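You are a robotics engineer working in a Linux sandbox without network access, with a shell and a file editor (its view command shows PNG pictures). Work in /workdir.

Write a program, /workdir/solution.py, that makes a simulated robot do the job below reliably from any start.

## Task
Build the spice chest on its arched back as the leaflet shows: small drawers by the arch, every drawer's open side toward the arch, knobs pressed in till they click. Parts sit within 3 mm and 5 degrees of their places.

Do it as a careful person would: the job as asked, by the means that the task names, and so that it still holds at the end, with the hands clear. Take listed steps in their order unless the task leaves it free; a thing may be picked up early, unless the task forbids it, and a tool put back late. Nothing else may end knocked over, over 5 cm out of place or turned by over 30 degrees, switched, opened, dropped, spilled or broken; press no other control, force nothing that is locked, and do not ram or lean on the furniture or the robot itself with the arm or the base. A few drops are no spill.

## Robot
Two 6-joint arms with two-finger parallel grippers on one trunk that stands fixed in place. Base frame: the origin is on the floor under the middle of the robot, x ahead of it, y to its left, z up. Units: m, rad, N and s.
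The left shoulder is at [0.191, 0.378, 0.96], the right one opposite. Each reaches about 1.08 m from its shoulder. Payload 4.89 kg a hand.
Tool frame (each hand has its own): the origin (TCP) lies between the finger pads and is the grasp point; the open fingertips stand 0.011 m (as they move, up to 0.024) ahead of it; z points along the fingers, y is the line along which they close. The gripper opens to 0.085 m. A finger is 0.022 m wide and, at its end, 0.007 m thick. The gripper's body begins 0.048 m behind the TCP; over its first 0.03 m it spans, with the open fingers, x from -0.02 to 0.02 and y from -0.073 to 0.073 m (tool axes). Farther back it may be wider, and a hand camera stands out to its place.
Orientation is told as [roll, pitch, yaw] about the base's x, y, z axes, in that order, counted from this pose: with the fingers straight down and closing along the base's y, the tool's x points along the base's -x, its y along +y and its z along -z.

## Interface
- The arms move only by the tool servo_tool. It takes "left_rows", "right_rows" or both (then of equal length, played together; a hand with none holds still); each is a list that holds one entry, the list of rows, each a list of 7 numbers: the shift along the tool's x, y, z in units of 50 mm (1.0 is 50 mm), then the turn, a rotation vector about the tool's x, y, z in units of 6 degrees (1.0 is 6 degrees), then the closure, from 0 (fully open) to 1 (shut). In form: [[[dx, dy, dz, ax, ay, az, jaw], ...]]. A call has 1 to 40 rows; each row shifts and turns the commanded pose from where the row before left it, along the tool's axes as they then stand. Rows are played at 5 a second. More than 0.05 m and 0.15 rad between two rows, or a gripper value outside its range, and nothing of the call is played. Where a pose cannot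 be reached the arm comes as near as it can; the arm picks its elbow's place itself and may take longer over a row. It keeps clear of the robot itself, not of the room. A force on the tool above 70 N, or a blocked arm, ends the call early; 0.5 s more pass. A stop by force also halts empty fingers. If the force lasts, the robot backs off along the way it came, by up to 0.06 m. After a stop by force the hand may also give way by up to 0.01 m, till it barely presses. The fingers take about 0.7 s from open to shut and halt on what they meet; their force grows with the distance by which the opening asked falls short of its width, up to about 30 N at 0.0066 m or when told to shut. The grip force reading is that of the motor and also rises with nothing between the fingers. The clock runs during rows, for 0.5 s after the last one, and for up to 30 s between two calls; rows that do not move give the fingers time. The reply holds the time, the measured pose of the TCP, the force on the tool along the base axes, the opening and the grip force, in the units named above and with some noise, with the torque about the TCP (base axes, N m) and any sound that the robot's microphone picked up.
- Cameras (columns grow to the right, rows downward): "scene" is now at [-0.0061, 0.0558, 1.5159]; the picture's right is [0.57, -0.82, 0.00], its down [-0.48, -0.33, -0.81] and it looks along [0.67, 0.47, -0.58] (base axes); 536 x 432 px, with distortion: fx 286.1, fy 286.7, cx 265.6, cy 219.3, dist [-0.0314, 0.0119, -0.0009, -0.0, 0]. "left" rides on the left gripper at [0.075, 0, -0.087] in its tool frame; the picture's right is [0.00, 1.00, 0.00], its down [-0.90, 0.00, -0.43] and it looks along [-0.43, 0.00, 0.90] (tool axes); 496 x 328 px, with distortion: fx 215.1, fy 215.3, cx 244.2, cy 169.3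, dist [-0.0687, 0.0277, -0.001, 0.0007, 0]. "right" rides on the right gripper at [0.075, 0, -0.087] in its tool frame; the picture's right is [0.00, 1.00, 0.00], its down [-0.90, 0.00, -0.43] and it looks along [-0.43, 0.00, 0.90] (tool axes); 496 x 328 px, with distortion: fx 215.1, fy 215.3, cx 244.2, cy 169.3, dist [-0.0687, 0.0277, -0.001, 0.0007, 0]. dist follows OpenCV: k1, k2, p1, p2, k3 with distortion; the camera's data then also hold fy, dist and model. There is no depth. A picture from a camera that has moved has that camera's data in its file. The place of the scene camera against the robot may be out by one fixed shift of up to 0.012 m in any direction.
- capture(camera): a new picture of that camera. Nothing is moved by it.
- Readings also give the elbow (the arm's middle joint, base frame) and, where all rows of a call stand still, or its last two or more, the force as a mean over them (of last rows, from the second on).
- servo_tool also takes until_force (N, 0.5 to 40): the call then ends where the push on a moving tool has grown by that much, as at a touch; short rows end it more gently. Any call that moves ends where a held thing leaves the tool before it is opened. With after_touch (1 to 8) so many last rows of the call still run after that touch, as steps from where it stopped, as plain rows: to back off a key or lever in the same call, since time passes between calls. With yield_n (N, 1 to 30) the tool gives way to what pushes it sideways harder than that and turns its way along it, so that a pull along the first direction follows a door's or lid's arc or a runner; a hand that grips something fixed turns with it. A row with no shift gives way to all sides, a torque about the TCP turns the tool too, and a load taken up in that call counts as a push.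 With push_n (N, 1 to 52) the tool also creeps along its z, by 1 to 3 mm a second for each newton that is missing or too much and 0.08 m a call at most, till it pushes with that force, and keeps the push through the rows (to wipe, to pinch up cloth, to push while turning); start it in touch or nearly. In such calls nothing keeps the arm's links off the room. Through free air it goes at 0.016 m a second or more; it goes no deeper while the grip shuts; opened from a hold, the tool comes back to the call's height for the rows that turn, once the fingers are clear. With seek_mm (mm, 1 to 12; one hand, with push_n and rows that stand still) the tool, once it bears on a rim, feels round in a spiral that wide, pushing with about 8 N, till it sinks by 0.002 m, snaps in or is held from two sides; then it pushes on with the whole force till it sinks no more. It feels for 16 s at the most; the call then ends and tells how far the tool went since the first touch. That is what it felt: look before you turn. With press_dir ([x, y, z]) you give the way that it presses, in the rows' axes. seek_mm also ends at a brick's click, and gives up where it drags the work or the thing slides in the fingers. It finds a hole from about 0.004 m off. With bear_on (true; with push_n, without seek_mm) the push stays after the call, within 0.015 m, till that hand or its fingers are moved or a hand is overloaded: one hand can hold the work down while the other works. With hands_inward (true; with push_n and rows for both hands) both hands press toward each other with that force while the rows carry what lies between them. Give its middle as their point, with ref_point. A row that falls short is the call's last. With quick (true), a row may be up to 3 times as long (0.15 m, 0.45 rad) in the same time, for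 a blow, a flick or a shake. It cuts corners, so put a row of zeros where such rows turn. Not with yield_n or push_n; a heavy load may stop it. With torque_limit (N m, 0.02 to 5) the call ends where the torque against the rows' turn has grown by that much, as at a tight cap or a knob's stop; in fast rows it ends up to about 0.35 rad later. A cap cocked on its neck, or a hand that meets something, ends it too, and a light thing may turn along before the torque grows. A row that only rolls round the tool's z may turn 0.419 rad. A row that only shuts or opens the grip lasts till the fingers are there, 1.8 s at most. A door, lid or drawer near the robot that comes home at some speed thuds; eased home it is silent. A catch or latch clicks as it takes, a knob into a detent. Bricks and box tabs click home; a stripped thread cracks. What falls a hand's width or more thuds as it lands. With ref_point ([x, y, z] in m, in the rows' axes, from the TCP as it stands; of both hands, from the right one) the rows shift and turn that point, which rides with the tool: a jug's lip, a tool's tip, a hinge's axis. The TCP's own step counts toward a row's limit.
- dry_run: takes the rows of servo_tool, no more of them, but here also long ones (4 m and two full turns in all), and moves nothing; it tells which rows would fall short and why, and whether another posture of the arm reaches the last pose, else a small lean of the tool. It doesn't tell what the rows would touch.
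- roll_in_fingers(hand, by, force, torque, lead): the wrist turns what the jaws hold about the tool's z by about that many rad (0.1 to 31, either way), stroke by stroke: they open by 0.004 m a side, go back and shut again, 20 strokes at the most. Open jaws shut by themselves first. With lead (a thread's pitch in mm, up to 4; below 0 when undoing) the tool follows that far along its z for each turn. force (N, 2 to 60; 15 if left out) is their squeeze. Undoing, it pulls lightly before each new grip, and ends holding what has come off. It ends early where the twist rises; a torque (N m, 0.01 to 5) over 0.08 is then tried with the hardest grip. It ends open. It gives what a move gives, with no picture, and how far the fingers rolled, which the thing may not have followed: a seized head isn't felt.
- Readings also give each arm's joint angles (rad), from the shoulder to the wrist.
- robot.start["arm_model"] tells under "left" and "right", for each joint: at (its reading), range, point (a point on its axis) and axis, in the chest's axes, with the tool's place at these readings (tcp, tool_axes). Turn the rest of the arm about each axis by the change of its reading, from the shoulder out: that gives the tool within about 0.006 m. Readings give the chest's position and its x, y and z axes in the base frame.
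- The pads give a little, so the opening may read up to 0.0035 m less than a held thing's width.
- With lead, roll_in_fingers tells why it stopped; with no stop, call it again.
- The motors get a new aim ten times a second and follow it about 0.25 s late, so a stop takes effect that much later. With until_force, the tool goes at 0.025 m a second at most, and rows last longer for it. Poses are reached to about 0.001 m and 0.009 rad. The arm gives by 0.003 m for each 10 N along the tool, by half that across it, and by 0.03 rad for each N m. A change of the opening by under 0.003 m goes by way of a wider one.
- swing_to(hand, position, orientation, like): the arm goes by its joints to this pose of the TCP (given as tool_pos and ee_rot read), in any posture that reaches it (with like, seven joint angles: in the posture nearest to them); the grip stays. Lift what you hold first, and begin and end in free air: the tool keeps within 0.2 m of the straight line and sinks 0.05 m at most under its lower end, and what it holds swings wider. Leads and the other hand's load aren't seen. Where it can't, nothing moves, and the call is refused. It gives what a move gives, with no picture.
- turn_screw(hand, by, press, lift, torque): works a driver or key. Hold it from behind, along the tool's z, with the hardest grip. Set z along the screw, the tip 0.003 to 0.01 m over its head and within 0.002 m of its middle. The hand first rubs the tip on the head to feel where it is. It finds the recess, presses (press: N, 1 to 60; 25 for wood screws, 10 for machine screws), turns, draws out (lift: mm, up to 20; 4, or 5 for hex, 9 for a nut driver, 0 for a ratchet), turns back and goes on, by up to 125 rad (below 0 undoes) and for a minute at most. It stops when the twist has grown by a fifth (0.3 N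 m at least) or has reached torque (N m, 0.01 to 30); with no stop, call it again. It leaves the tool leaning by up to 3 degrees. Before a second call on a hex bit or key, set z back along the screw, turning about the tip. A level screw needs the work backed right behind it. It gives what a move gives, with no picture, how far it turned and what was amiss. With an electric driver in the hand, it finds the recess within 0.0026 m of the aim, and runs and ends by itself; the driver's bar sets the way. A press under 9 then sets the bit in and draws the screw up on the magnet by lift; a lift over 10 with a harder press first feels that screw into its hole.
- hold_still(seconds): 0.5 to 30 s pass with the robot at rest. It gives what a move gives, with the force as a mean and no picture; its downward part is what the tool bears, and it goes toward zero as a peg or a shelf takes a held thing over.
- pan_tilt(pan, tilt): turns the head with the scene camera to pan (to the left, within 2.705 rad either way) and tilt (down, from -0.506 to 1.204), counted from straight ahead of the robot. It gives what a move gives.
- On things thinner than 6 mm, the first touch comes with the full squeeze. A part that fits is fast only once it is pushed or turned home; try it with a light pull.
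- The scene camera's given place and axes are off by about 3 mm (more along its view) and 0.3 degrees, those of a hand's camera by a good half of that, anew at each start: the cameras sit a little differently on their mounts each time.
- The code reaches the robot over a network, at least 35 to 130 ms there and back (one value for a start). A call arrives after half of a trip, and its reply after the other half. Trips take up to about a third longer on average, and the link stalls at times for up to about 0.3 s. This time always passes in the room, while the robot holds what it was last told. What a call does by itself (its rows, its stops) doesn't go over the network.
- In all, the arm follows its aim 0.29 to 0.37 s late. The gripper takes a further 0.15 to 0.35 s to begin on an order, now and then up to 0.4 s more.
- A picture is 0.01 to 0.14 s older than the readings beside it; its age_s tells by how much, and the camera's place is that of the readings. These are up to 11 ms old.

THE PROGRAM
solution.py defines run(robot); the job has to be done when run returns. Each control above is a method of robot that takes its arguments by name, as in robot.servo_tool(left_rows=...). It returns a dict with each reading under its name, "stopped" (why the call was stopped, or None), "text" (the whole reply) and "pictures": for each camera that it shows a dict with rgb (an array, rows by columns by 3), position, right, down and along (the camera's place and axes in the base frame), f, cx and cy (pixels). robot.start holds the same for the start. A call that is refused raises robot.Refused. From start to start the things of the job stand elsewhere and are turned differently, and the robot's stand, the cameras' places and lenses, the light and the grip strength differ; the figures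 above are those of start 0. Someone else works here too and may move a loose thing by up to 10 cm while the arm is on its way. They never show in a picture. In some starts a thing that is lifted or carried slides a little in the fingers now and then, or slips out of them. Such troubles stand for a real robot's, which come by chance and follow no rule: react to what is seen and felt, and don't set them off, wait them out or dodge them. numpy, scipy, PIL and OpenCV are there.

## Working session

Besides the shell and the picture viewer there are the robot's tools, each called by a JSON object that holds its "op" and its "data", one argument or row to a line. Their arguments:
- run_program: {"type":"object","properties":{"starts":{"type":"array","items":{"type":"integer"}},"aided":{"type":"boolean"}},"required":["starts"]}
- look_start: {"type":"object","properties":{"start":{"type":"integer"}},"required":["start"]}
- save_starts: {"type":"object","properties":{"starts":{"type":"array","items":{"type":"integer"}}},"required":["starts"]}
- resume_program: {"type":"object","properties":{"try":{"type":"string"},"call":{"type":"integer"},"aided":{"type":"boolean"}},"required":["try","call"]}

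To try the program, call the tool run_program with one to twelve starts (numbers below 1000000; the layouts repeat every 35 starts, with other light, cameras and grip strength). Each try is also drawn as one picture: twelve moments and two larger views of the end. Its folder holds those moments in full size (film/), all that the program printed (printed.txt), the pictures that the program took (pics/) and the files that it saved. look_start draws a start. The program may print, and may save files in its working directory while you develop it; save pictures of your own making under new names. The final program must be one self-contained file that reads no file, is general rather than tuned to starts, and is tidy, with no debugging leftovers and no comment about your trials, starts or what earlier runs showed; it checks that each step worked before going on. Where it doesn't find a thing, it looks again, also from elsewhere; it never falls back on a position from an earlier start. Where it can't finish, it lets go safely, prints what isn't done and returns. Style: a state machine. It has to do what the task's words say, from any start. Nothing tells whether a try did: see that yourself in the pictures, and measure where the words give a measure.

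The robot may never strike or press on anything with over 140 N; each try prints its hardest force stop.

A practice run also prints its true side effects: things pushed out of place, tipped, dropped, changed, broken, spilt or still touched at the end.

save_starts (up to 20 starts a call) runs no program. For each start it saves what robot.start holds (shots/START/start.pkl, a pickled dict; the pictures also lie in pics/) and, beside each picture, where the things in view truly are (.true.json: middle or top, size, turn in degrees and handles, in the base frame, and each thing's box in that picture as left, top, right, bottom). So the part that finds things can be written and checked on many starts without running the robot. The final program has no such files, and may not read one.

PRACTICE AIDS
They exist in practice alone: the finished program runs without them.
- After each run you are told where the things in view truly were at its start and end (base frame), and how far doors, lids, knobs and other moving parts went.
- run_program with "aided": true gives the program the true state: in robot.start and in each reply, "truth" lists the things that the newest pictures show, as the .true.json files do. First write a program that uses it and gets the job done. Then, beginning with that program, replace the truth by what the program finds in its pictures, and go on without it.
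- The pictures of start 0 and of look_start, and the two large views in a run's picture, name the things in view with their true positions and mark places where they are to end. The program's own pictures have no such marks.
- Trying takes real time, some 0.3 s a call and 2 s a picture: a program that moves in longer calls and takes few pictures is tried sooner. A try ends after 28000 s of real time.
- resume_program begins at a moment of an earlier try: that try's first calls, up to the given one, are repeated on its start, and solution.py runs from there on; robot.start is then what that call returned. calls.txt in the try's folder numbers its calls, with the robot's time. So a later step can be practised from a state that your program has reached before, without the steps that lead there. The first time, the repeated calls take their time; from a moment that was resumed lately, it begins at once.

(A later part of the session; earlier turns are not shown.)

{"op": "run_program", "data": {
  "starts": [32,38,36,37,39,40,48,50,52,54,60,64],
  "aided": true
}}

```text
start 32: the program ran to its end; ended at 797 s after 436 calls; force stops 0; side effects: none; picture: runs/024_start32/film.png
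truly, at the start (base frame, m): arched chest back middle [0.803, -0.037, 0.75], turned -70.0 degrees; chest side middle [0.655, 0.212, 0.781], turned -180.0 degrees; chest side middle [0.7, 0.212, 0.781], turned -180.0 degrees; plain dovetailed board middle [0.745, 0.212, 0.781], turned -90.0 degrees; grooved dovetailed board middle [0.79, 0.212, 0.781], turned -90.0 degrees; chest shelf board middle [0.835, 0.212, 0.781], turned -90.0 degrees; chest divider middle [0.88, 0.257, 0.781], turned 0.0 degrees; chest divider middle [0.88, 0.167, 0.781], turned 0.0 degrees; wide spice drawer middle [0.678, -0.324, 0.775], turned -81.0 degrees; small spice drawer middle [0.784, -0.219, 0.775], turned -100.0 degrees; small spice drawer middle [0.775, -0.358, 0.775], turned 87.0 degrees; small spice drawer middle [0.81, -0.52, 0.775], turned -9.0 degrees; walnut drawer knob middle [0.934, -0.215, 0.755], turned 95.0 degrees; walnut drawer knob middle [0.859, -0.277, 0.767], turned -90.0 degrees; walnut drawer knob middle [0.817, -0.321, 0.748], turned 75.0 degrees; walnut drawer knob middle [0.916, -0.395, 0.755], turned 162.0 degrees
truly, at the end (base frame, m): arched chest back middle [0.727, -0.038, 0.75], turned -71.0 degrees; chest side middle [0.744, -0.138, 0.784], turned 109.0 degrees; chest side middle [0.677, 0.05, 0.784], turned -71.0 degrees; plain dovetailed board middle [0.652, -0.065, 0.784], turned 109.0 degrees; grooved dovetailed board middle [0.769, -0.023, 0.784], turned -71.0 degrees; chest shelf board middle [0.711, -0.044, 0.784], turned -70.0 degrees; chest divider middle [0.728, -0.003, 0.784], turned -71.0 degrees; chest divider middle [0.75, -0.064, 0.784], turned 110.0 degrees; wide spice drawer middle [0.683, -0.054, 0.784], turned -71.0 degrees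; small spice drawer middle [0.762, -0.095, 0.784], turned -70.0 degrees; small spice drawer middle [0.718, 0.028, 0.784], turned -71.0 degrees; small spice drawer middle [0.739, -0.034, 0.784], turned -70.0 degrees; walnut drawer knob middle [0.739, -0.034, 0.824], turned 93.0 degrees; walnut drawer knob middle [0.718, 0.028, 0.824], turned -93.0 degrees; walnut drawer knob middle [0.683, -0.054, 0.824], turned -13.0 degrees; walnut drawer knob middle [0.762, -0.095, 0.824], turned 158.0 degrees
The spice chest is built.

start 38: the program ran to its end; ended at 836 s after 446 calls; force stops 0; side effects: none; picture: runs/024_start38/film.png
truly, at the start (base frame, m): arched chest back middle [0.888, 0.063, 0.75], turned -3.0 degrees; chest side middle [0.705, 0.312, 0.781], turned -180.0 degrees; chest side middle [0.75, 0.312, 0.781], turned -180.0 degrees; plain dovetailed board middle [0.795, 0.312, 0.781], turned -90.0 degrees; grooved dovetailed board middle [0.84, 0.312, 0.781], turned -90.0 degrees; chest shelf board middle [0.885, 0.312, 0.781], turned -90.0 degrees; chest divider middle [0.93, 0.357, 0.781], turned 0.0 degrees; chest divider middle [0.93, 0.267, 0.781], turned 0.0 degrees; wide spice drawer middle [0.702, -0.193, 0.775], turned -96.0 degrees; small spice drawer middle [0.703, 0.006, 0.775], turned -81.0 degrees; small spice drawer middle [0.821, -0.192, 0.775], turned 177.0 degrees; small spice drawer middle [0.802, -0.338, 0.775], turned 152.0 degrees; walnut drawer knob middle [0.965, -0.111, 0.755], turned 159.0 degrees; walnut drawer knob middle [0.977, -0.16, 0.755], turned -118.0 degrees; walnut drawer knob middle [0.865, -0.27, 0.755], turned 96.0 degrees; walnut drawer knob middle [0.938, -0.348, 0.755], turned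 -9.0 degrees
truly, at the end (base frame, m): arched chest back middle [0.768, 0.076, 0.75], turned -4.0 degrees; chest side middle [0.867, 0.053, 0.784], turned 177.0 degrees; chest side middle [0.667, 0.065, 0.784], turned -4.0 degrees; plain dovetailed board middle [0.763, -0.003, 0.784], turned 177.0 degrees; grooved dovetailed board middle [0.771, 0.121, 0.784], turned -4.0 degrees; chest shelf board middle [0.767, 0.059, 0.784], turned -4.0 degrees; chest divider middle [0.736, 0.091, 0.784], turned -3.0 degrees; chest divider middle [0.802, 0.087, 0.784], turned 176.0 degrees; wide spice drawer middle [0.765, 0.029, 0.784], turned -3.0 degrees; small spice drawer middle [0.704, 0.094, 0.784], turned -4.0 degrees; small spice drawer middle [0.769, 0.09, 0.784], turned -3.0 degrees; small spice drawer middle [0.834, 0.085, 0.784], turned -4.0 degrees; walnut drawer knob middle [0.769, 0.09, 0.824], turned 156.0 degrees; walnut drawer knob middle [0.765, 0.029, 0.824], turned -121.0 degrees; walnut drawer knob middle [0.704, 0.094, 0.824], turned 94.0 degrees; walnut drawer knob middle [0.834, 0.085, 0.824], turned -12.0 degrees
The spice chest is built.

start 36: the program ran to its end; ended at 876 s after 486 calls; force stops 0; side effects: none; picture: runs/024_start36/film.png
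truly, at the start (base frame, m): arched chest back middle [0.89, -0.028, 0.75], turned -93.0 degrees; chest side middle [0.705, 0.212, 0.781], turned -180.0 degrees; chest side middle [0.75, 0.212, 0.781], turned -180.0 degrees; plain dovetailed board middle [0.795, 0.212, 0.781], turned -90.0 degrees; grooved dovetailed board middle [0.84, 0.212, 0.781], turned -90.0 degrees; chest shelf board middle [0.885, 0.212, 0.781], turned -90.0 degrees; chest divider middle [0.93, 0.257, 0.781], turned 0.0 degrees; chest divider middle [0.93, 0.167, 0.781], turned 0.0 degrees; wide spice drawer middle [0.697, -0.328, 0.775], turned -98.0 degrees; small spice drawer middle [0.694, -0.13, 0.775], turned -69.0 degrees; small spice drawer middle [0.863, -0.188, 0.775], turned -81.0 degrees; small spice drawer middle [0.698, -0.508, 0.775], turned -95.0 degrees; walnut drawer knob middle [0.991, -0.241, 0.755], turned -110.0 degrees; walnut drawer knob middle [0.953, -0.273, 0.755], turned -77.0 degrees; walnut drawer knob middle [0.859, -0.381, 0.755], turned -34.0 degrees; walnut drawer knob middle [0.936, -0.426, 0.755], turned -75.0 degrees
truly, at the end (base frame, m): arched chest back middle [0.74, -0.027, 0.75], turned -94.0 degrees; chest side middle [0.715, -0.125, 0.784], turned 86.0 degrees; chest side middle [0.731, 0.074, 0.784], turned -94.0 degrees; plain dovetailed board middle [0.661, -0.021, 0.784], turned -94.0 degrees; grooved dovetailed board middle [0.785, -0.03, 0.784], turned -94.0 degrees; chest shelf board middle [0.723, -0.025, 0.784], turned -94.0 degrees; chest divider middle [0.755, 0.005, 0.784], turned -94.0 degrees; chest divider middle [0.75, -0.06, 0.784], turned 85.0 degrees; wide spice drawer middle [0.693, -0.023, 0.784], turned -94.0 degrees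; small spice drawer middle [0.748, -0.093, 0.784], turned -95.0 degrees; small spice drawer middle [0.754, -0.028, 0.784], turned -94.0 degrees; small spice drawer middle [0.759, 0.038, 0.784], turned -95.0 degrees; walnut drawer knob middle [0.693, -0.023, 0.824], turned -114.0 degrees; walnut drawer knob middle [0.754, -0.028, 0.824], turned -82.0 degrees; walnut drawer knob middle [0.759, 0.038, 0.824], turned -38.0 degrees; walnut drawer knob middle [0.748, -0.093, 0.824], turned -82.0 degrees
The spice chest is built.

start 37: the program ran to its end; ended at 914 s after 510 calls; force stops 0; side effects: none; picture: runs/024_start37/film.png
truly, at the start (base frame, m): arched chest back middle [0.892, -0.006, 0.75], turned -76.0 degrees; chest side middle [0.705, 0.262, 0.781], turned -180.0 degrees; chest side middle [0.75, 0.262, 0.781], turned -180.0 degrees; plain dovetailed board middle [0.795, 0.262, 0.781], turned -90.0 degrees; grooved dovetailed board middle [0.84, 0.262, 0.781], turned -90.0 degrees; chest shelf board middle [0.885, 0.262, 0.781], turned -90.0 degrees; chest divider middle [0.93, 0.307, 0.781], turned 0.0 degrees; chest divider middle [0.93, 0.217, 0.781], turned 0.0 degrees; wide spice drawer middle [0.707, -0.241, 0.775], turned -103.0 degrees; small spice drawer middle [0.807, -0.186, 0.775], turned -96.0 degrees; small spice drawer middle [0.823, -0.277, 0.775], turned 120.0 degrees; small spice drawer middle [0.824, -0.389, 0.775], turned -85.0 degrees; walnut drawer knob middle [0.95, -0.211, 0.755], turned -75.0 degrees; walnut drawer knob middle [0.952, -0.263, 0.755], turned -123.0 degrees; walnut drawer knob middle [0.907, -0.285, 0.767], turned -90.0 degrees; walnut drawer knob middle [0.888, -0.4, 0.755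], turned -95.0 degrees
truly, at the end (base frame, m): arched chest back middle [0.771, 0.009, 0.75], turned -76.0 degrees; chest side middle [0.779, -0.092, 0.784], turned 104.0 degrees; chest side middle [0.729, 0.102, 0.784], turned -76.0 degrees; plain dovetailed board middle [0.694, -0.01, 0.784], turned -76.0 degrees; grooved dovetailed board middle [0.815, 0.02, 0.784], turned -76.0 degrees; chest shelf board middle [0.754, 0.005, 0.784], turned -76.0 degrees; chest divider middle [0.776, 0.044, 0.784], turned -76.0 degrees; chest divider middle [0.793, -0.019, 0.784], turned -76.0 degrees; wide spice drawer middle [0.724, -0.003, 0.784], turned -75.0 degrees; small spice drawer middle [0.767, 0.076, 0.784], turned -76.0 degrees; small spice drawer middle [0.8, -0.052, 0.784], turned -76.0 degrees; small spice drawer middle [0.784, 0.013, 0.784], turned -76.0 degrees; walnut drawer knob middle [0.8, -0.052, 0.824], turned -84.0 degrees; walnut drawer knob middle [0.784, 0.013, 0.824], turned -132.0 degrees; walnut drawer knob middle [0.724, -0.003, 0.824], turned 84.0 degrees; walnut drawer knob middle [0.767, 0.076, 0.824], turned -165.0 degrees
carry: the right arm stopped on its way: stopped in row 9 (right hand): the held thing left the tool; the commanded pose is now the measured one
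carry: the right arm stopped on its way: stopped in row 12 (right hand): the held thing left the tool; the commanded pose is now the measured one
The spice chest is built.

start 39: the program ran to its end; ended at 826 s after 450 calls; force stops 0; side effects: none; picture: runs/024_start39/film.png
truly, at the start (base frame, m): arched chest back middle [0.891, -0.047, 0.75], turned -90.0 degrees; chest side middle [0.705, 0.212, 0.781], turned -180.0 degrees; chest side middle [0.75, 0.212, 0.781], turned -180.0 degrees; plain dovetailed board middle [0.795, 0.212, 0.781], turned -90.0 degrees; grooved dovetailed board middle [0.84, 0.212, 0.781], turned -90.0 degrees; chest shelf board middle [0.885, 0.212, 0.781], turned -90.0 degrees; chest divider middle [0.93, 0.257, 0.781], turned 0.0 degrees; chest divider middle [0.93, 0.167, 0.781], turned 0.0 degrees; wide spice drawer middle [0.711, -0.362, 0.775], turned -69.0 degrees; small spice drawer middle [0.732, -0.154, 0.775], turned -66.0 degrees; small spice drawer middle [0.839, -0.262, 0.775], turned 80.0 degrees; small spice drawer middle [0.822, -0.435, 0.775], turned 107.0 degrees; walnut drawer knob middle [0.973, -0.192, 0.755], turned -170.0 degrees; walnut drawer knob middle [0.926, -0.31, 0.767], turned -97.0 degrees; walnut drawer knob middle [0.96, -0.337, 0.755], turned -121.0 degrees; walnut drawer knob middle [0.988, -0.416, 0.755], turned 93.0 degrees
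truly, at the end (base frame, m): arched chest back middle [0.756, -0.046, 0.75], turned -90.0 degrees; chest side middle [0.738, -0.145, 0.784], turned 90.0 degrees; chest side middle [0.74, 0.055, 0.784], turned -90.0 degrees; plain dovetailed board middle [0.677, -0.044, 0.784], turned -90.0 degrees; grooved dovetailed board middle [0.801, -0.046, 0.784], turned -91.0 degrees; chest shelf board middle [0.739, -0.045, 0.784], turned -90.0 degrees; chest divider middle [0.77, -0.013, 0.784], turned -90.0 degrees; chest divider middle [0.769, -0.079, 0.784], turned 90.0 degrees; wide spice drawer middle [0.709, -0.045, 0.784], turned -90.0 degrees; small spice drawer middle [0.77, 0.021, 0.784], turned -90.0 degrees; small spice drawer middle [0.77, -0.045, 0.784], turned -90.0 degrees; small spice drawer middle [0.77, -0.111, 0.784], turned -90.0 degrees; walnut drawer knob middle [0.77, -0.045, 0.824], turned -169.0 degrees; walnut drawer knob middle [0.77, 0.021, 0.824], turned -97.0 degrees; walnut drawer knob middle [0.77, -0.111, 0.824], turned -122.0 degrees; walnut drawer knob middle [0.709, -0.045, 0.824], turned 92.0 degrees
The spice chest is built.

start 40: the program ran to its end; ended at 925 s after 516 calls; force stops 0; side effects: none; picture: runs/024_start40/film.png
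truly, at the start (base frame, m): arched chest back middle [0.847, -0.048, 0.75], turned -107.0 degrees; chest side middle [0.655, 0.212, 0.781], turned -180.0 degrees; chest side middle [0.7, 0.212, 0.781], turned -180.0 degrees; plain dovetailed board middle [0.745, 0.212, 0.781], turned -90.0 degrees; grooved dovetailed board middle [0.79, 0.212, 0.781], turned -90.0 degrees; chest shelf board middle [0.835, 0.212, 0.781], turned -90.0 degrees; chest divider middle [0.88, 0.257, 0.781], turned 0.0 degrees; chest divider middle [0.88, 0.167, 0.781], turned 0.0 degrees; wide spice drawer middle [0.652, -0.294, 0.775], turned 85.0 degrees; small spice drawer middle [0.738, -0.224, 0.775], turned -101.0 degrees; small spice drawer middle [0.759, -0.328, 0.775], turned 37.0 degrees; small spice drawer middle [0.792, -0.502, 0.775], turned -67.0 degrees; walnut drawer knob middle [0.839, -0.243, 0.767], turned -89.0 degrees; walnut drawer knob middle [0.923, -0.278, 0.755], turned -89.0 degrees; walnut drawer knob middle [0.901, -0.335, 0.755], turned 170.0 degrees; walnut drawer knob middle [0.894, -0.462, 0.755], turned 43.0 degrees
truly, at the end (base frame, m): arched chest back middle [0.741, -0.05, 0.75], turned -107.0 degrees; chest side middle [0.696, -0.141, 0.784], turned 73.0 degrees; chest side middle [0.753, 0.05, 0.784], turned -107.0 degrees; plain dovetailed board middle [0.665, -0.028, 0.784], turned 73.0 degrees; grooved dovetailed board middle [0.784, -0.063, 0.784], turned -107.0 degrees; chest shelf board middle [0.725, -0.046, 0.784], turned -107.0 degrees; chest divider middle [0.763, -0.022, 0.784], turned -106.0 degrees; chest divider middle [0.744, -0.085, 0.784], turned 73.0 degrees; wide spice drawer middle [0.696, -0.037, 0.784], turned -107.0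 degrees; small spice drawer middle [0.773, 0.008, 0.784], turned -106.0 degrees; small spice drawer middle [0.736, -0.116, 0.784], turned -107.0 degrees; small spice drawer middle [0.755, -0.053, 0.784], turned -106.0 degrees; walnut drawer knob middle [0.773, 0.008, 0.824], turned -83.0 degrees; walnut drawer knob middle [0.696, -0.037, 0.824], turned -83.0 degrees; walnut drawer knob middle [0.755, -0.053, 0.824], turned 175.0 degrees; walnut drawer knob middle [0.736, -0.116, 0.824], turned 49.0 degrees
pick: the small drawer slipped from the fingers
carry: the right arm stopped on its way: stopped in row 19 (right hand): the held thing left the tool; the commanded pose is now the measured one
The spice chest is built.

start 48: the program ran to its end; ended at 792 s after 440 calls; force stops 0; side effects: none; picture: runs/024_start48/film.png
truly, at the start (base frame, m): arched chest back middle [0.827, 0.027, 0.75], turned -84.0 degrees; chest side middle [0.655, 0.262, 0.781], turned -180.0 degrees; chest side middle [0.7, 0.262, 0.781], turned -180.0 degrees; plain dovetailed board middle [0.745, 0.262, 0.781], turned -90.0 degrees; grooved dovetailed board middle [0.79, 0.262, 0.781], turned -90.0 degrees; chest shelf board middle [0.835, 0.262, 0.781], turned -90.0 degrees; chest divider middle [0.88, 0.307, 0.781], turned 0.0 degrees; chest divider middle [0.88, 0.217, 0.781], turned 0.0 degrees; wide spice drawer middle [0.66, -0.3, 0.775], turned -96.0 degrees; small spice drawer middle [0.73, -0.142, 0.775], turned 158.0 degrees; small spice drawer middle [0.767, -0.227, 0.775], turned -159.0 degrees; small spice drawer middle [0.789, -0.436, 0.775], turned 155.0 degrees; walnut drawer knob middle [0.851, -0.135, 0.755], turned 24.0 degrees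; walnut drawer knob middle [0.924, -0.232, 0.755], turned -173.0 degrees; walnut drawer knob middle [0.938, -0.291, 0.755], turned -83.0 degrees; walnut drawer knob middle [0.906, -0.33, 0.755], turned 109.0 degrees
truly, at the end (base frame, m): arched chest back middle [0.798, 0.014, 0.75], turned -84.0 degrees; chest side middle [0.793, -0.087, 0.784], turned 96.0 degrees; chest side middle [0.77, 0.112, 0.784], turned -83.0 degrees; plain dovetailed board middle [0.72, 0.005, 0.784], turned 96.0 degrees; grooved dovetailed board middle [0.843, 0.019, 0.784], turned -83.0 degrees; chest shelf board middle [0.781, 0.012, 0.784], turned -83.0 degrees; chest divider middle [0.808, 0.048, 0.784], turned 97.0 degrees; chest divider middle [0.816, -0.017, 0.784], turned 97.0 degrees; wide spice drawer middle [0.751, 0.009, 0.784], turned -84.0 degrees; small spice drawer middle [0.805, 0.081, 0.784], turned -84.0 degrees; small spice drawer middle [0.819, -0.049, 0.784], turned -83.0 degrees; small spice drawer middle [0.812, 0.015, 0.784], turned -83.0 degrees; walnut drawer knob middle [0.805, 0.081, 0.824], turned 76.0 degrees; walnut drawer knob middle [0.812, 0.015, 0.824], turned -165.0 degrees; walnut drawer knob middle [0.751, 0.009, 0.824], turned -75.0 degrees; walnut drawer knob middle [0.819, -0.049, 0.824], turned 113.0 degrees
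The spice chest is built.

start 50: the program ran to its end; ended at 886 s after 481 calls; force stops 0; side effects: none; picture: runs/024_start50/film.png
truly, at the start (base frame, m): arched chest back middle [0.802, 0.062, 0.75], turned -78.0 degrees; chest side middle [0.655, 0.312, 0.781], turned -180.0 degrees; chest side middle [0.7, 0.312, 0.781], turned -180.0 degrees; plain dovetailed board middle [0.745, 0.312, 0.781], turned -90.0 degrees; grooved dovetailed board middle [0.79, 0.312, 0.781], turned -90.0 degrees; chest shelf board middle [0.835, 0.312, 0.781], turned -90.0 degrees; chest divider middle [0.88, 0.357, 0.781], turned 0.0 degrees; chest divider middle [0.88, 0.267, 0.781], turned 0.0 degrees; wide spice drawer middle [0.685, -0.239, 0.775], turned -93.0 degrees; small spice drawer middle [0.786, -0.134, 0.775], turned -83.0 degrees; small spice drawer middle [0.776, -0.218, 0.775], turned 92.0 degrees; small spice drawer middle [0.773, -0.323, 0.775], turned -78.0 degrees; walnut drawer knob middle [0.941, -0.1, 0.755], turned 50.0 degrees; walnut drawer knob middle [0.945, -0.191, 0.755], turned 7.0 degrees; walnut drawer knob middle [0.958, -0.237, 0.755], turned -112.0 degrees; walnut drawer knob middle [0.93, -0.33, 0.755], turned 44.0 degrees
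truly, at the end (base frame, m): arched chest back middle [0.801, 0.06, 0.75], turned -78.0 degrees; chest side middle [0.805, -0.042, 0.784], turned 102.0 degrees; chest side middle [0.764, 0.154, 0.784], turned -78.0 degrees; plain dovetailed board middle [0.723, 0.043, 0.784], turned 102.0 degrees; grooved dovetailed board middle [0.845, 0.068, 0.784], turned -78.0 degrees; chest shelf board middle [0.784, 0.056, 0.784], turned -78.0 degrees; chest divider middle [0.821, 0.03, 0.784], turned 102.0 degrees; chest divider middle [0.807, 0.094, 0.784], turned -78.0 degrees; wide spice drawer middle [0.755, 0.049, 0.784], turned -78.0 degrees; small spice drawer middle [0.815, 0.063, 0.784], turned -79.0 degrees; small spice drawer middle [0.827, -0.002, 0.784], turned -78.0 degrees; small spice drawer middle [0.801, 0.126, 0.784], turned -78.0 degrees; walnut drawer knob middle [0.801, 0.126, 0.824], turned 41.0 degrees; walnut drawer knob middle [0.827, -0.002, 0.824], turned -2.0 degrees; walnut drawer knob middle [0.815, 0.063, 0.824], turned -78.0 degrees; walnut drawer knob middle [0.755, 0.049, 0.824], turned -157.0 degrees
pick: the fingers did not close on the knob
The spice chest is built.

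start 52: the program ran to its end; ended at 865 s after 500 calls; force stops 0; side effects: none; picture: runs/024_start52/film.png
truly, at the start (base frame, m): arched chest back middle [0.834, 0.003, 0.75], turned 13.0 degrees; chest side middle [0.705, 0.262, 0.781], turned -180.0 degrees; chest side middle [0.75, 0.262, 0.781], turned -180.0 degrees; plain dovetailed board middle [0.795, 0.262, 0.781], turned -90.0 degrees; grooved dovetailed board middle [0.84, 0.262, 0.781], turned -90.0 degrees; chest shelf board middle [0.885, 0.262, 0.781], turned -90.0 degrees; chest divider middle [0.93, 0.307, 0.781], turned 0.0 degrees; chest divider middle [0.93, 0.217, 0.781], turned 0.0 degrees; wide spice drawer middle [0.713, -0.277, 0.775], turned 75.0 degrees; small spice drawer middle [0.84, -0.185, 0.775], turned -21.0 degrees; small spice drawer middle [0.873, -0.266, 0.775], turned 96.0 degrees; small spice drawer middle [0.851, -0.403, 0.775], turned -77.0 degrees; walnut drawer knob middle [0.907, -0.147, 0.755], turned -13.0 degrees; walnut drawer knob middle [0.962, -0.201, 0.767], turned -90.0 degrees; walnut drawer knob middle [1.019, -0.257, 0.755], turned 40.0 degrees; walnut drawer knob middle [0.944, -0.378, 0.755], turned -50.0 degrees
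truly, at the end (base frame, m): arched chest back middle [0.77, 0.016, 0.75], turned 13.0 degrees; chest side middle [0.871, 0.022, 0.784], turned -167.0 degrees; chest side middle [0.676, -0.023, 0.784], turned 13.0 degrees; plain dovetailed board middle [0.788, -0.061, 0.784], turned 13.0 degrees; grooved dovetailed board middle [0.76, 0.061, 0.784], turned 13.0 degrees; chest shelf board middle [0.774, 0.0, 0.784], turned 13.0 degrees; chest divider middle [0.736, 0.022, 0.784], turned -167.0 degrees; chest divider middle [0.799, 0.037, 0.784], turned 13.0 degrees; wide spice drawer middle [0.782, -0.031, 0.784], turned 13.0 degrees; small spice drawer middle [0.704, 0.016, 0.784], turned 13.0 degrees; small spice drawer middle [0.767, 0.03, 0.784], turned 13.0 degrees; small spice drawer middle [0.831, 0.044, 0.784], turned 13.0 degrees; walnut drawer knob middle [0.704, 0.016, 0.824], turned -22.0 degrees; walnut drawer knob middle [0.767, 0.03, 0.824], turned -100.0 degrees; walnut drawer knob middle [0.782, -0.031, 0.824], turned -44.0 degrees; walnut drawer knob middle [0.831, 0.044, 0.824], turned -60.0 degrees
pick: the knob is no longer where it was
The spice chest is built.

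start 54: the program ran to its end; ended at 814 s after 466 calls; force stops 0; side effects: none; picture: runs/024_start54/film.png
truly, at the start (base frame, m): arched chest back middle [0.861, 0.063, 0.75], turned 4.0 degrees; chest side middle [0.705, 0.312, 0.781], turned -180.0 degrees; chest side middle [0.75, 0.312, 0.781], turned -180.0 degrees; plain dovetailed board middle [0.795, 0.312, 0.781], turned -90.0 degrees; grooved dovetailed board middle [0.84, 0.312, 0.781], turned -90.0 degrees; chest shelf board middle [0.885, 0.312, 0.781], turned -90.0 degrees; chest divider middle [0.93, 0.357, 0.781], turned 0.0 degrees; chest divider middle [0.93, 0.267, 0.781], turned 0.0 degrees; wide spice drawer middle [0.694, -0.114, 0.775], turned -84.0 degrees; small spice drawer middle [0.816, -0.135, 0.775], turned -160.0 degrees; small spice drawer middle [0.795, -0.245, 0.775], turned 61.0 degrees; small spice drawer middle [0.777, -0.355, 0.775], turned 173.0 degrees; walnut drawer knob middle [0.949, -0.101, 0.755], turned 52.0 degrees; walnut drawer knob middle [0.989, -0.234, 0.755], turned 36.0 degrees; walnut drawer knob middle [0.962, -0.283, 0.755], turned 31.0 degrees; walnut drawer knob middle [0.94, -0.326, 0.755], turned 20.0 degrees
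truly, at the end (base frame, m): arched chest back middle [0.773, 0.062, 0.75], turned 4.0 degrees; chest side middle [0.874, 0.052, 0.784], turned -176.0 degrees; chest side middle [0.674, 0.037, 0.784], turned 4.0 degrees; plain dovetailed board middle [0.778, -0.018, 0.784], turned -176.0 degrees; grooved dovetailed board middle [0.769, 0.107, 0.784], turned 4.0 degrees; chest shelf board middle [0.773, 0.045, 0.784], turned 4.0 degrees; chest divider middle [0.804, 0.078, 0.784], turned 4.0 degrees; chest divider middle [0.739, 0.072, 0.784], turned -176.0 degrees; wide spice drawer middle [0.775, 0.014, 0.784], turned 4.0 degrees; small spice drawer middle [0.771, 0.075, 0.784], turned 5.0 degrees; small spice drawer middle [0.836, 0.08, 0.784], turned 3.0 degrees; small spice drawer middle [0.707, 0.07, 0.784], turned 4.0 degrees; walnut drawer knob middle [0.836, 0.08, 0.824], turned 33.0 degrees; walnut drawer knob middle [0.775, 0.014, 0.824], turned 41.0 degrees; walnut drawer knob middle [0.771, 0.075, 0.824], turned 36.0 degrees; walnut drawer knob middle [0.707, 0.07, 0.824], turned 25.0 degrees
The spice chest is built.

start 60: the program ran to its end; ended at 772 s after 435 calls; force stops 0; side effects: none; picture: runs/024_start60/film.png
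truly, at the start (base frame, m): arched chest back middle [0.761, 0.101, 0.75], turned 12.0 degrees; chest side middle [0.655, 0.362, 0.781], turned -180.0 degrees; chest side middle [0.7, 0.362, 0.781], turned -180.0 degrees; plain dovetailed board middle [0.745, 0.362, 0.781], turned -90.0 degrees; grooved dovetailed board middle [0.79, 0.362, 0.781], turned -90.0 degrees; chest shelf board middle [0.835, 0.362, 0.781], turned -90.0 degrees; chest divider middle [0.88, 0.407, 0.781], turned 0.0 degrees; chest divider middle [0.88, 0.317, 0.781], turned 0.0 degrees; wide spice drawer middle [0.669, -0.139, 0.775], turned -81.0 degrees; small spice drawer middle [0.767, -0.074, 0.775], turned -88.0 degrees; small spice drawer middle [0.768, -0.204, 0.775], turned 112.0 degrees; small spice drawer middle [0.741, -0.283, 0.775], turned 175.0 degrees; walnut drawer knob middle [0.951, -0.062, 0.755], turned -140.0 degrees; walnut drawer knob middle [0.892, -0.1, 0.755], turned 21.0 degrees; walnut drawer knob middle [0.911, -0.158, 0.755], turned 33.0 degrees; walnut drawer knob middle [0.872, -0.293, 0.755], turned -127.0 degrees
truly, at the end (base frame, m): arched chest back middle [0.761, 0.101, 0.75], turned 12.0 degrees; chest side middle [0.863, 0.104, 0.784], turned -168.0 degrees; chest side middle [0.667, 0.064, 0.784], turned 12.0 degrees; plain dovetailed board middle [0.777, 0.023, 0.784], turned 12.0 degrees; grooved dovetailed board middle [0.752, 0.145, 0.784], turned 12.0 degrees; chest shelf board middle [0.765, 0.084, 0.784], turned 12.0 degrees; chest divider middle [0.791, 0.121, 0.784], turned -168.0 degrees; chest divider middle [0.727, 0.107, 0.784], turned 12.0 degrees; wide spice drawer middle [0.772, 0.055, 0.784], turned 12.0 degrees; small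 spice drawer middle [0.822, 0.127, 0.784], turned 12.0 degrees; small spice drawer middle [0.758, 0.114, 0.784], turned 12.0 degrees; small spice drawer middle [0.694, 0.101, 0.784], turned 12.0 degrees; walnut drawer knob middle [0.772, 0.055, 0.824], turned -150.0 degrees; walnut drawer knob middle [0.822, 0.127, 0.824], turned 54.0 degrees; walnut drawer knob middle [0.758, 0.114, 0.824], turned 23.0 degrees; walnut drawer knob middle [0.694, 0.101, 0.824], turned -137.0 degrees
The spice chest is built.

start 64: the program ran to its end; ended at 805 s after 443 calls; force stops 0; side effects: none; picture: runs/024_start64/film.png
truly, at the start (base frame, m): arched chest back middle [0.821, -0.017, 0.75], turned -88.0 degrees; chest side middle [0.655, 0.262, 0.781], turned -180.0 degrees; chest side middle [0.7, 0.262, 0.781], turned -180.0 degrees; plain dovetailed board middle [0.745, 0.262, 0.781], turned -90.0 degrees; grooved dovetailed board middle [0.79, 0.262, 0.781], turned -90.0 degrees; chest shelf board middle [0.835, 0.262, 0.781], turned -90.0 degrees; chest divider middle [0.88, 0.307, 0.781], turned 0.0 degrees; chest divider middle [0.88, 0.217, 0.781], turned 0.0 degrees; wide spice drawer middle [0.662, -0.288, 0.775], turned -90.0 degrees; small spice drawer middle [0.67, -0.1, 0.775], turned -123.0 degrees; small spice drawer middle [0.771, -0.201, 0.775], turned 92.0 degrees; small spice drawer middle [0.767, -0.342, 0.775], turned -102.0 degrees; walnut drawer knob middle [0.958, -0.149, 0.755], turned 156.0 degrees; walnut drawer knob middle [0.913, -0.225, 0.755], turned 117.0 degrees; walnut drawer knob middle [0.81, -0.275, 0.749], turned -98.0 degrees; walnut drawer knob middle [0.952, -0.355, 0.755], turned -133.0 degrees
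truly, at the end (base frame, m): arched chest back middle [0.794, 0.012, 0.75], turned -87.0 degrees; chest side middle [0.782, -0.089, 0.784], turned 93.0 degrees; chest side middle [0.771, 0.111, 0.784], turned -87.0 degrees; plain dovetailed board middle [0.715, 0.008, 0.784], turned 93.0 degrees; grooved dovetailed board middle [0.839, 0.015, 0.784], turned -87.0 degrees; chest shelf board middle [0.777, 0.011, 0.784], turned -87.0 degrees; chest divider middle [0.808, -0.019, 0.784], turned -87.0 degrees; chest divider middle [0.805, 0.045, 0.784], turned 93.0 degrees; wide spice drawer middle [0.746, 0.01, 0.784], turned -86.0 degrees; small spice drawer middle [0.804, 0.078, 0.784], turned -87.0 degrees; small spice drawer middle [0.808, 0.013, 0.784], turned -87.0 degrees; small spice drawer middle [0.811, -0.052, 0.784], turned -87.0 degrees; walnut drawer knob middle [0.746, 0.01, 0.824], turned 160.0 degrees; walnut drawer knob middle [0.811, -0.052, 0.824], turned 120.0 degrees; walnut drawer knob middle [0.804, 0.078, 0.824], turned 171.0 degrees; walnut drawer knob middle [0.808, 0.013, 0.824], turned -131.0 degrees
The spice chest is built.
```

```bash
cd /workdir; ls runs/024_start37 | grep -v -E '^(c[0-9]|s[0-9])'; for s in 37 40 50 52; do echo "=== $s"; grep -v '^  #' runs/024_start$s/log.txt | grep -v orient | grep -B3 -A14 '^!!' | grep -v -E '>> (choose|dispatch|select)' | cut -c1-170 | head -60; done
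```

```text
calls.txt
film
film.png
first.pkl
log.txt
pics
printed.txt
solution.py
=== 37
   grasped knob right cost 0.00 (888.0 -399.7 754.8) yaw 0.11 tilt 0.11 w 0.0208 [-0.9 0.6 0.0]mm [0 0 0]mrad sup 0.89 44
>> carry knob cpu32
!! carry: the right arm stopped on its way: stopped in row 9 (right hand): the held thing left the tool; the commanded pose is now the measured one
>> recover knob cpu33
>> survey knob cpu33
   found knob (793.9 -377.8 747.8) yaw -102.60 tilt 76.00
>> pick knob cpu33
   grasped knob right cost 0.95 (794.2 -377.3 748.1) yaw -101.91 tilt 76.01 w 0.0207 [-0.5 0.4 -0.1]mm [0 7 2]mrad sup 0.83 176
>> carry knob cpu34
>> align knob cpu34
   at [0.3 -0.0 27.4]mm [5 1 -0]mrad slid [-0.0 0.3 -0.0]mm [4 -0 0]mrad chest (754.3 4.7 748.9) yaw -75.61 t sup 0.70 46 0.75 3058
>> enter knob cpu34
   h [0.8 -0.5 10.1]mm [-2 -3 1]mrad *
--
   grasped knob right cost 0.00 (907.0 -284.8 766.9) yaw -0.40 tilt 0.11 w 0.0209 [-0.7 0.2 0.0]mm [0 0 -0]mrad sup 0.91 38
>> carry knob cpu35
!! carry: the right arm stopped on its way: stopped in row 12 (right hand): the held thing left the tool; the commanded pose is now the measured one
>> recover knob cpu35
>> survey knob cpu35
   found knob (893.0 -143.4 748.0) yaw -65.76 tilt 76.00
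>> pick knob cpu36
   grasped knob right cost 0.00 (950.4 -211.3 755.0) yaw 0.63 tilt 0.40 w 0.021 [-0.2 -0.0 -0.0]mm [-0 -0 0]mrad sup 0.88 44
>> carry knob cpu36
>> align knob cpu36
   at [-0.7 -0.0 27.3]mm [-2 9 -1]mrad slid [-0.0 0.0 -0.3]mm [-0 6 0]mrad chest (754.2 4.8 748.9) yaw -75.49 t sup 0.76 65 0.66 2069
>> enter knob cpu37
   h [-0.3 -0.9 1.4]mm [-0 -0 -1]mrad 
--
   sits knob 0.2 [-0.2 0.5 0.2]mm [2 -2 -0]mrad sup 0.96 110 chest 0.80
>> withdraw None cpu45
!! The spice chest is built.
=== 40
>> pick small drawer cpu30
   grasped small drawer right cost 0.00 (738.2 -223.9 774.4) yaw -100.89 tilt 0.19 w 0.0557 [-0.3 0.3 -0.4]mm [-1 0 -4]mrad sup 0.82 124
!! pick: the small drawer slipped from the fingers
>> recover small drawer cpu30
>> survey small drawer cpu31
   found small drawer (738.1 -225.3 774.7) yaw 78.94 tilt 0.02
>> pick small drawer cpu32
   grasped small drawer right cost 0.00 (738.2 -225.1 774.4) yaw 78.88 tilt 0.04 w 0.0555 [-0.2 -0.1 -0.3]mm [1 0 3]mrad sup 0.86 101
>> carry small drawer cpu32
>> align small drawer cpu32
   at [0.1 -0.9 82.8]mm [-17 -10 -5]mrad slid [-0.2 0.4 -3.7]mm [-24 -5 -4]mrad chest (725.2 -45.7 749.0) yaw -106.8 sup 0.79 307 0.81 2236
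>> recover small drawer cpu33
--
   grasped small drawer right cost 0.00 (792.4 -501.7 774.5) yaw -67.48 tilt 0.12 w 0.0558 [0.0 0.3 -0.2]mm [-0 -0 1]mrad sup 0.79 103
>> carry small drawer cpu35
!! carry: the right arm stopped on its way: stopped in row 19 (right hand): the held thing left the tool; the commanded pose is now the measured one
>> recover small drawer cpu36
>> survey small drawer cpu36
   found small drawer (771.1 -236.9 773.7) yaw 90.20 tilt 0.37
>> pick small drawer cpu37
   grasped small drawer right cost 0.00 (771.3 -236.2 773.6) yaw 90.28 tilt 0.73 w 0.0555 [0.4 -0.3 -0.1]mm [-0 0 2]mrad sup 0.80 126
>> carry small drawer cpu37
>> align small drawer cpu37
   at [0.3 1.7 86.0]mm [-8 -0 6]mrad slid [0.0 -0.7 0.8]mm [-10 3 6]mrad chest (725.1 -45.5 749.0) yaw -106.7 sup 0.79 296 0.78 2461
>> recover small drawer cpu38
--
   sits knob 0.7 [0.7 -0.4 0.7]mm [0 2 -0]mrad sup 0.97 110 chest 0.79
>> withdraw None cpu47
!! The spice chest is built.
=== 50
>> pick knob cpu39
!! pick: the fingers did not close on the knob
>> recover knob cpu39
>> survey knob cpu39
   found knob (967.3 -272.1 755.0) yaw 0.86 tilt 179.99
>> pick knob cpu39
   grasped knob right cost 0.00 (945.4 -190.3 755.1) yaw -0.80 tilt 0.01 w 0.0208 [0.4 -0.1 0.0]mm [-0 0 0]mrad sup 0.88 44
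>> carry knob cpu39
>> align knob cpu40
   at [-0.7 0.4 25.5]mm [6 14 1]mrad slid [-0.7 0.2 -0.8]mm [2 14 0]mrad chest (783.6 56.0 748.9) yaw -78.14  sup 0.86 60 0.66 2563
>> enter knob cpu40
   h [-1.1 0.2 3.0]mm [4 -4 1]mrad 
--
   sits knob 0.2 [0.4 0.9 0.2]mm [-2 0 0]mrad sup 0.96 110 chest 0.74
>> withdraw None cpu48
!! The spice chest is built.
=== 52
>> pick knob cpu31
!! pick: the knob is no longer where it was
>> recover knob cpu31
>> survey knob cpu31
   found knob (1022.4 -343.6 747.6) yaw -178.28 tilt 76.00
>> pick knob cpu33
   grasped knob right cost 1.10 (1022.4 -342.8 747.7) yaw -178.37 tilt 75.89 w 0.0312 [-0.0 0.0 0.5]mm [-0 -4 -1]mrad sup 0.72 176
>> set_down knob cpu33
>> survey knob cpu33
   found knob (719.4 -310.7 747.7) yaw -128.69 tilt 76.00
--
   sits knob 0.7 [-0.5 -0.7 0.7]mm [1 -1 -0]mrad sup 0.97 102 chest 0.76
>> withdraw None cpu38
!! The spice chest is built.
```

```bash
cd /workdir && for s in 50 52; do echo "=== $s"; grep -B12 -A4 '^!! pick' runs/024_start$s/log.txt | cut -c1-220; done; cat dev/see.py
```

```text
=== 50
  #363 capture right
   found knob (945.0 -191.1 755.1) yaw -0.59 tilt 0.01
   found knob (958.0 -237.2 755.1) yaw 0.50 tilt 0.00
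   found knob (930.2 -330.9 755.0) yaw -0.17 tilt 0.00
>> choose knob cpu39
>> select knob cpu39
>> pick knob cpu39
  #364 t685.4 r975 Rx10 [0.9298,-0.33,0.834] [0.0,0.002,0.002] F[0.5,-1.2,-0.9] w0.0502   
  #365 capture right
  #366 t686.9 r978 Rx3 [0.9311,-0.3309,0.8029] [0.0,0.002,-0.005] F[0.1,-0.1,-0.5] w0.0384   
  #367 t688.7 r979 Rx5 [0.9305,-0.3301,0.7816] [0.0,0.002,-0.005] F[-0.1,-0.8,-0.6] w0.0384 {'until_force': 8}  
  #368 t690.5 r981 Rx2 [0.9305,-0.3301,0.7817] [0.0,0.002,-0.005] F[0.02,-0.04,-0.04] w0.0   
!! pick: the fingers did not close on the knob
>> recover knob cpu39
  #369 t692.1 r982 Rx2 [0.9305,-0.3301,0.7817] [0.0,0.002,-0.005] F[0.23,-0.15,0.02] w0.0127   
  #370 t694.2 r983 Rx6 [0.9301,-0.3308,0.8368] [0.0,0.002,-0.005] F[0.7,-0.2,-0.5] w0.0127   
>> choose knob cpu39
=== 52
  #428 t749.5 r1066 Rx7 [0.8926,-0.1897,0.9287] [-0.006,-0.426,-0.462] F[-0.4,0.2,0.6] w0.0852   
  #429 capture right
  #430 t751.7 r1069 Rx7 [0.9365,-0.2139,0.936] [0.0,-0.077,0.232] F[-0.2,-0.3,0.4] w0.0852   
  #431 capture right
  #432 t753.9 r1072 Rx7 [0.9064,-0.2542,0.9268] [-0.002,-0.435,0.934] F[1.6,-0.1,0.1] w0.0852   
  #433 capture right
   found knob (1019.2 -257.6 754.8) yaw -1.59 tilt 0.00
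>> choose knob cpu31
>> select knob cpu31
>> pick knob cpu31
  #434 t757.3 r1077 Rx9 [0.9929,-0.2574,0.829] [-0.002,-0.373,-0.028] F[-0.3,-0.7,0.0] w0.0502   
  #435 capture right
!! pick: the knob is no longer where it was
>> recover knob cpu31
>> choose knob cpu31
>> survey knob cpu31
  #436 t758.9 r1080 Rx4 [0.9686,-0.2518,0.9268] [0.003,-0.431,-0.136] F[-0.2,-0.8,0.1] w0.085   
# see.py run scale cols n1 n2 ... : overlay believed parts (state at next capture if n ends with +)
exec(open('/workdir/dev/off.py').read())
rig=open_run(sys.argv[1]); sc=float(sys.argv[2]); ims=[]; ns=caps(rig)
for a in sys.argv[4:]:
    n=int(a.rstrip('-')); v=getview(rig,n); b=getbench(rig,v)
    ims.append(overlay(v,[] if a.endswith('-') else b.parts,sc=sc,mask=not a.endswith('-')))
sheet(ims,int(sys.argv[3]))
```

```bash
cd /workdir && python3 dev/see.py 24_start50 1 3 363- 365- 372- && cp v/a.png /tmp/a.png && python3 dev/see.py 24_start52 1 3 433- 435- 437- && python3 -c "
import cv2,numpy as np
cv2.imwrite('v/a.png',np.vstack([cv2.imread('/tmp/a.png'),cv2.imread('v/a.png')]))"
```

```text
(no output)
```

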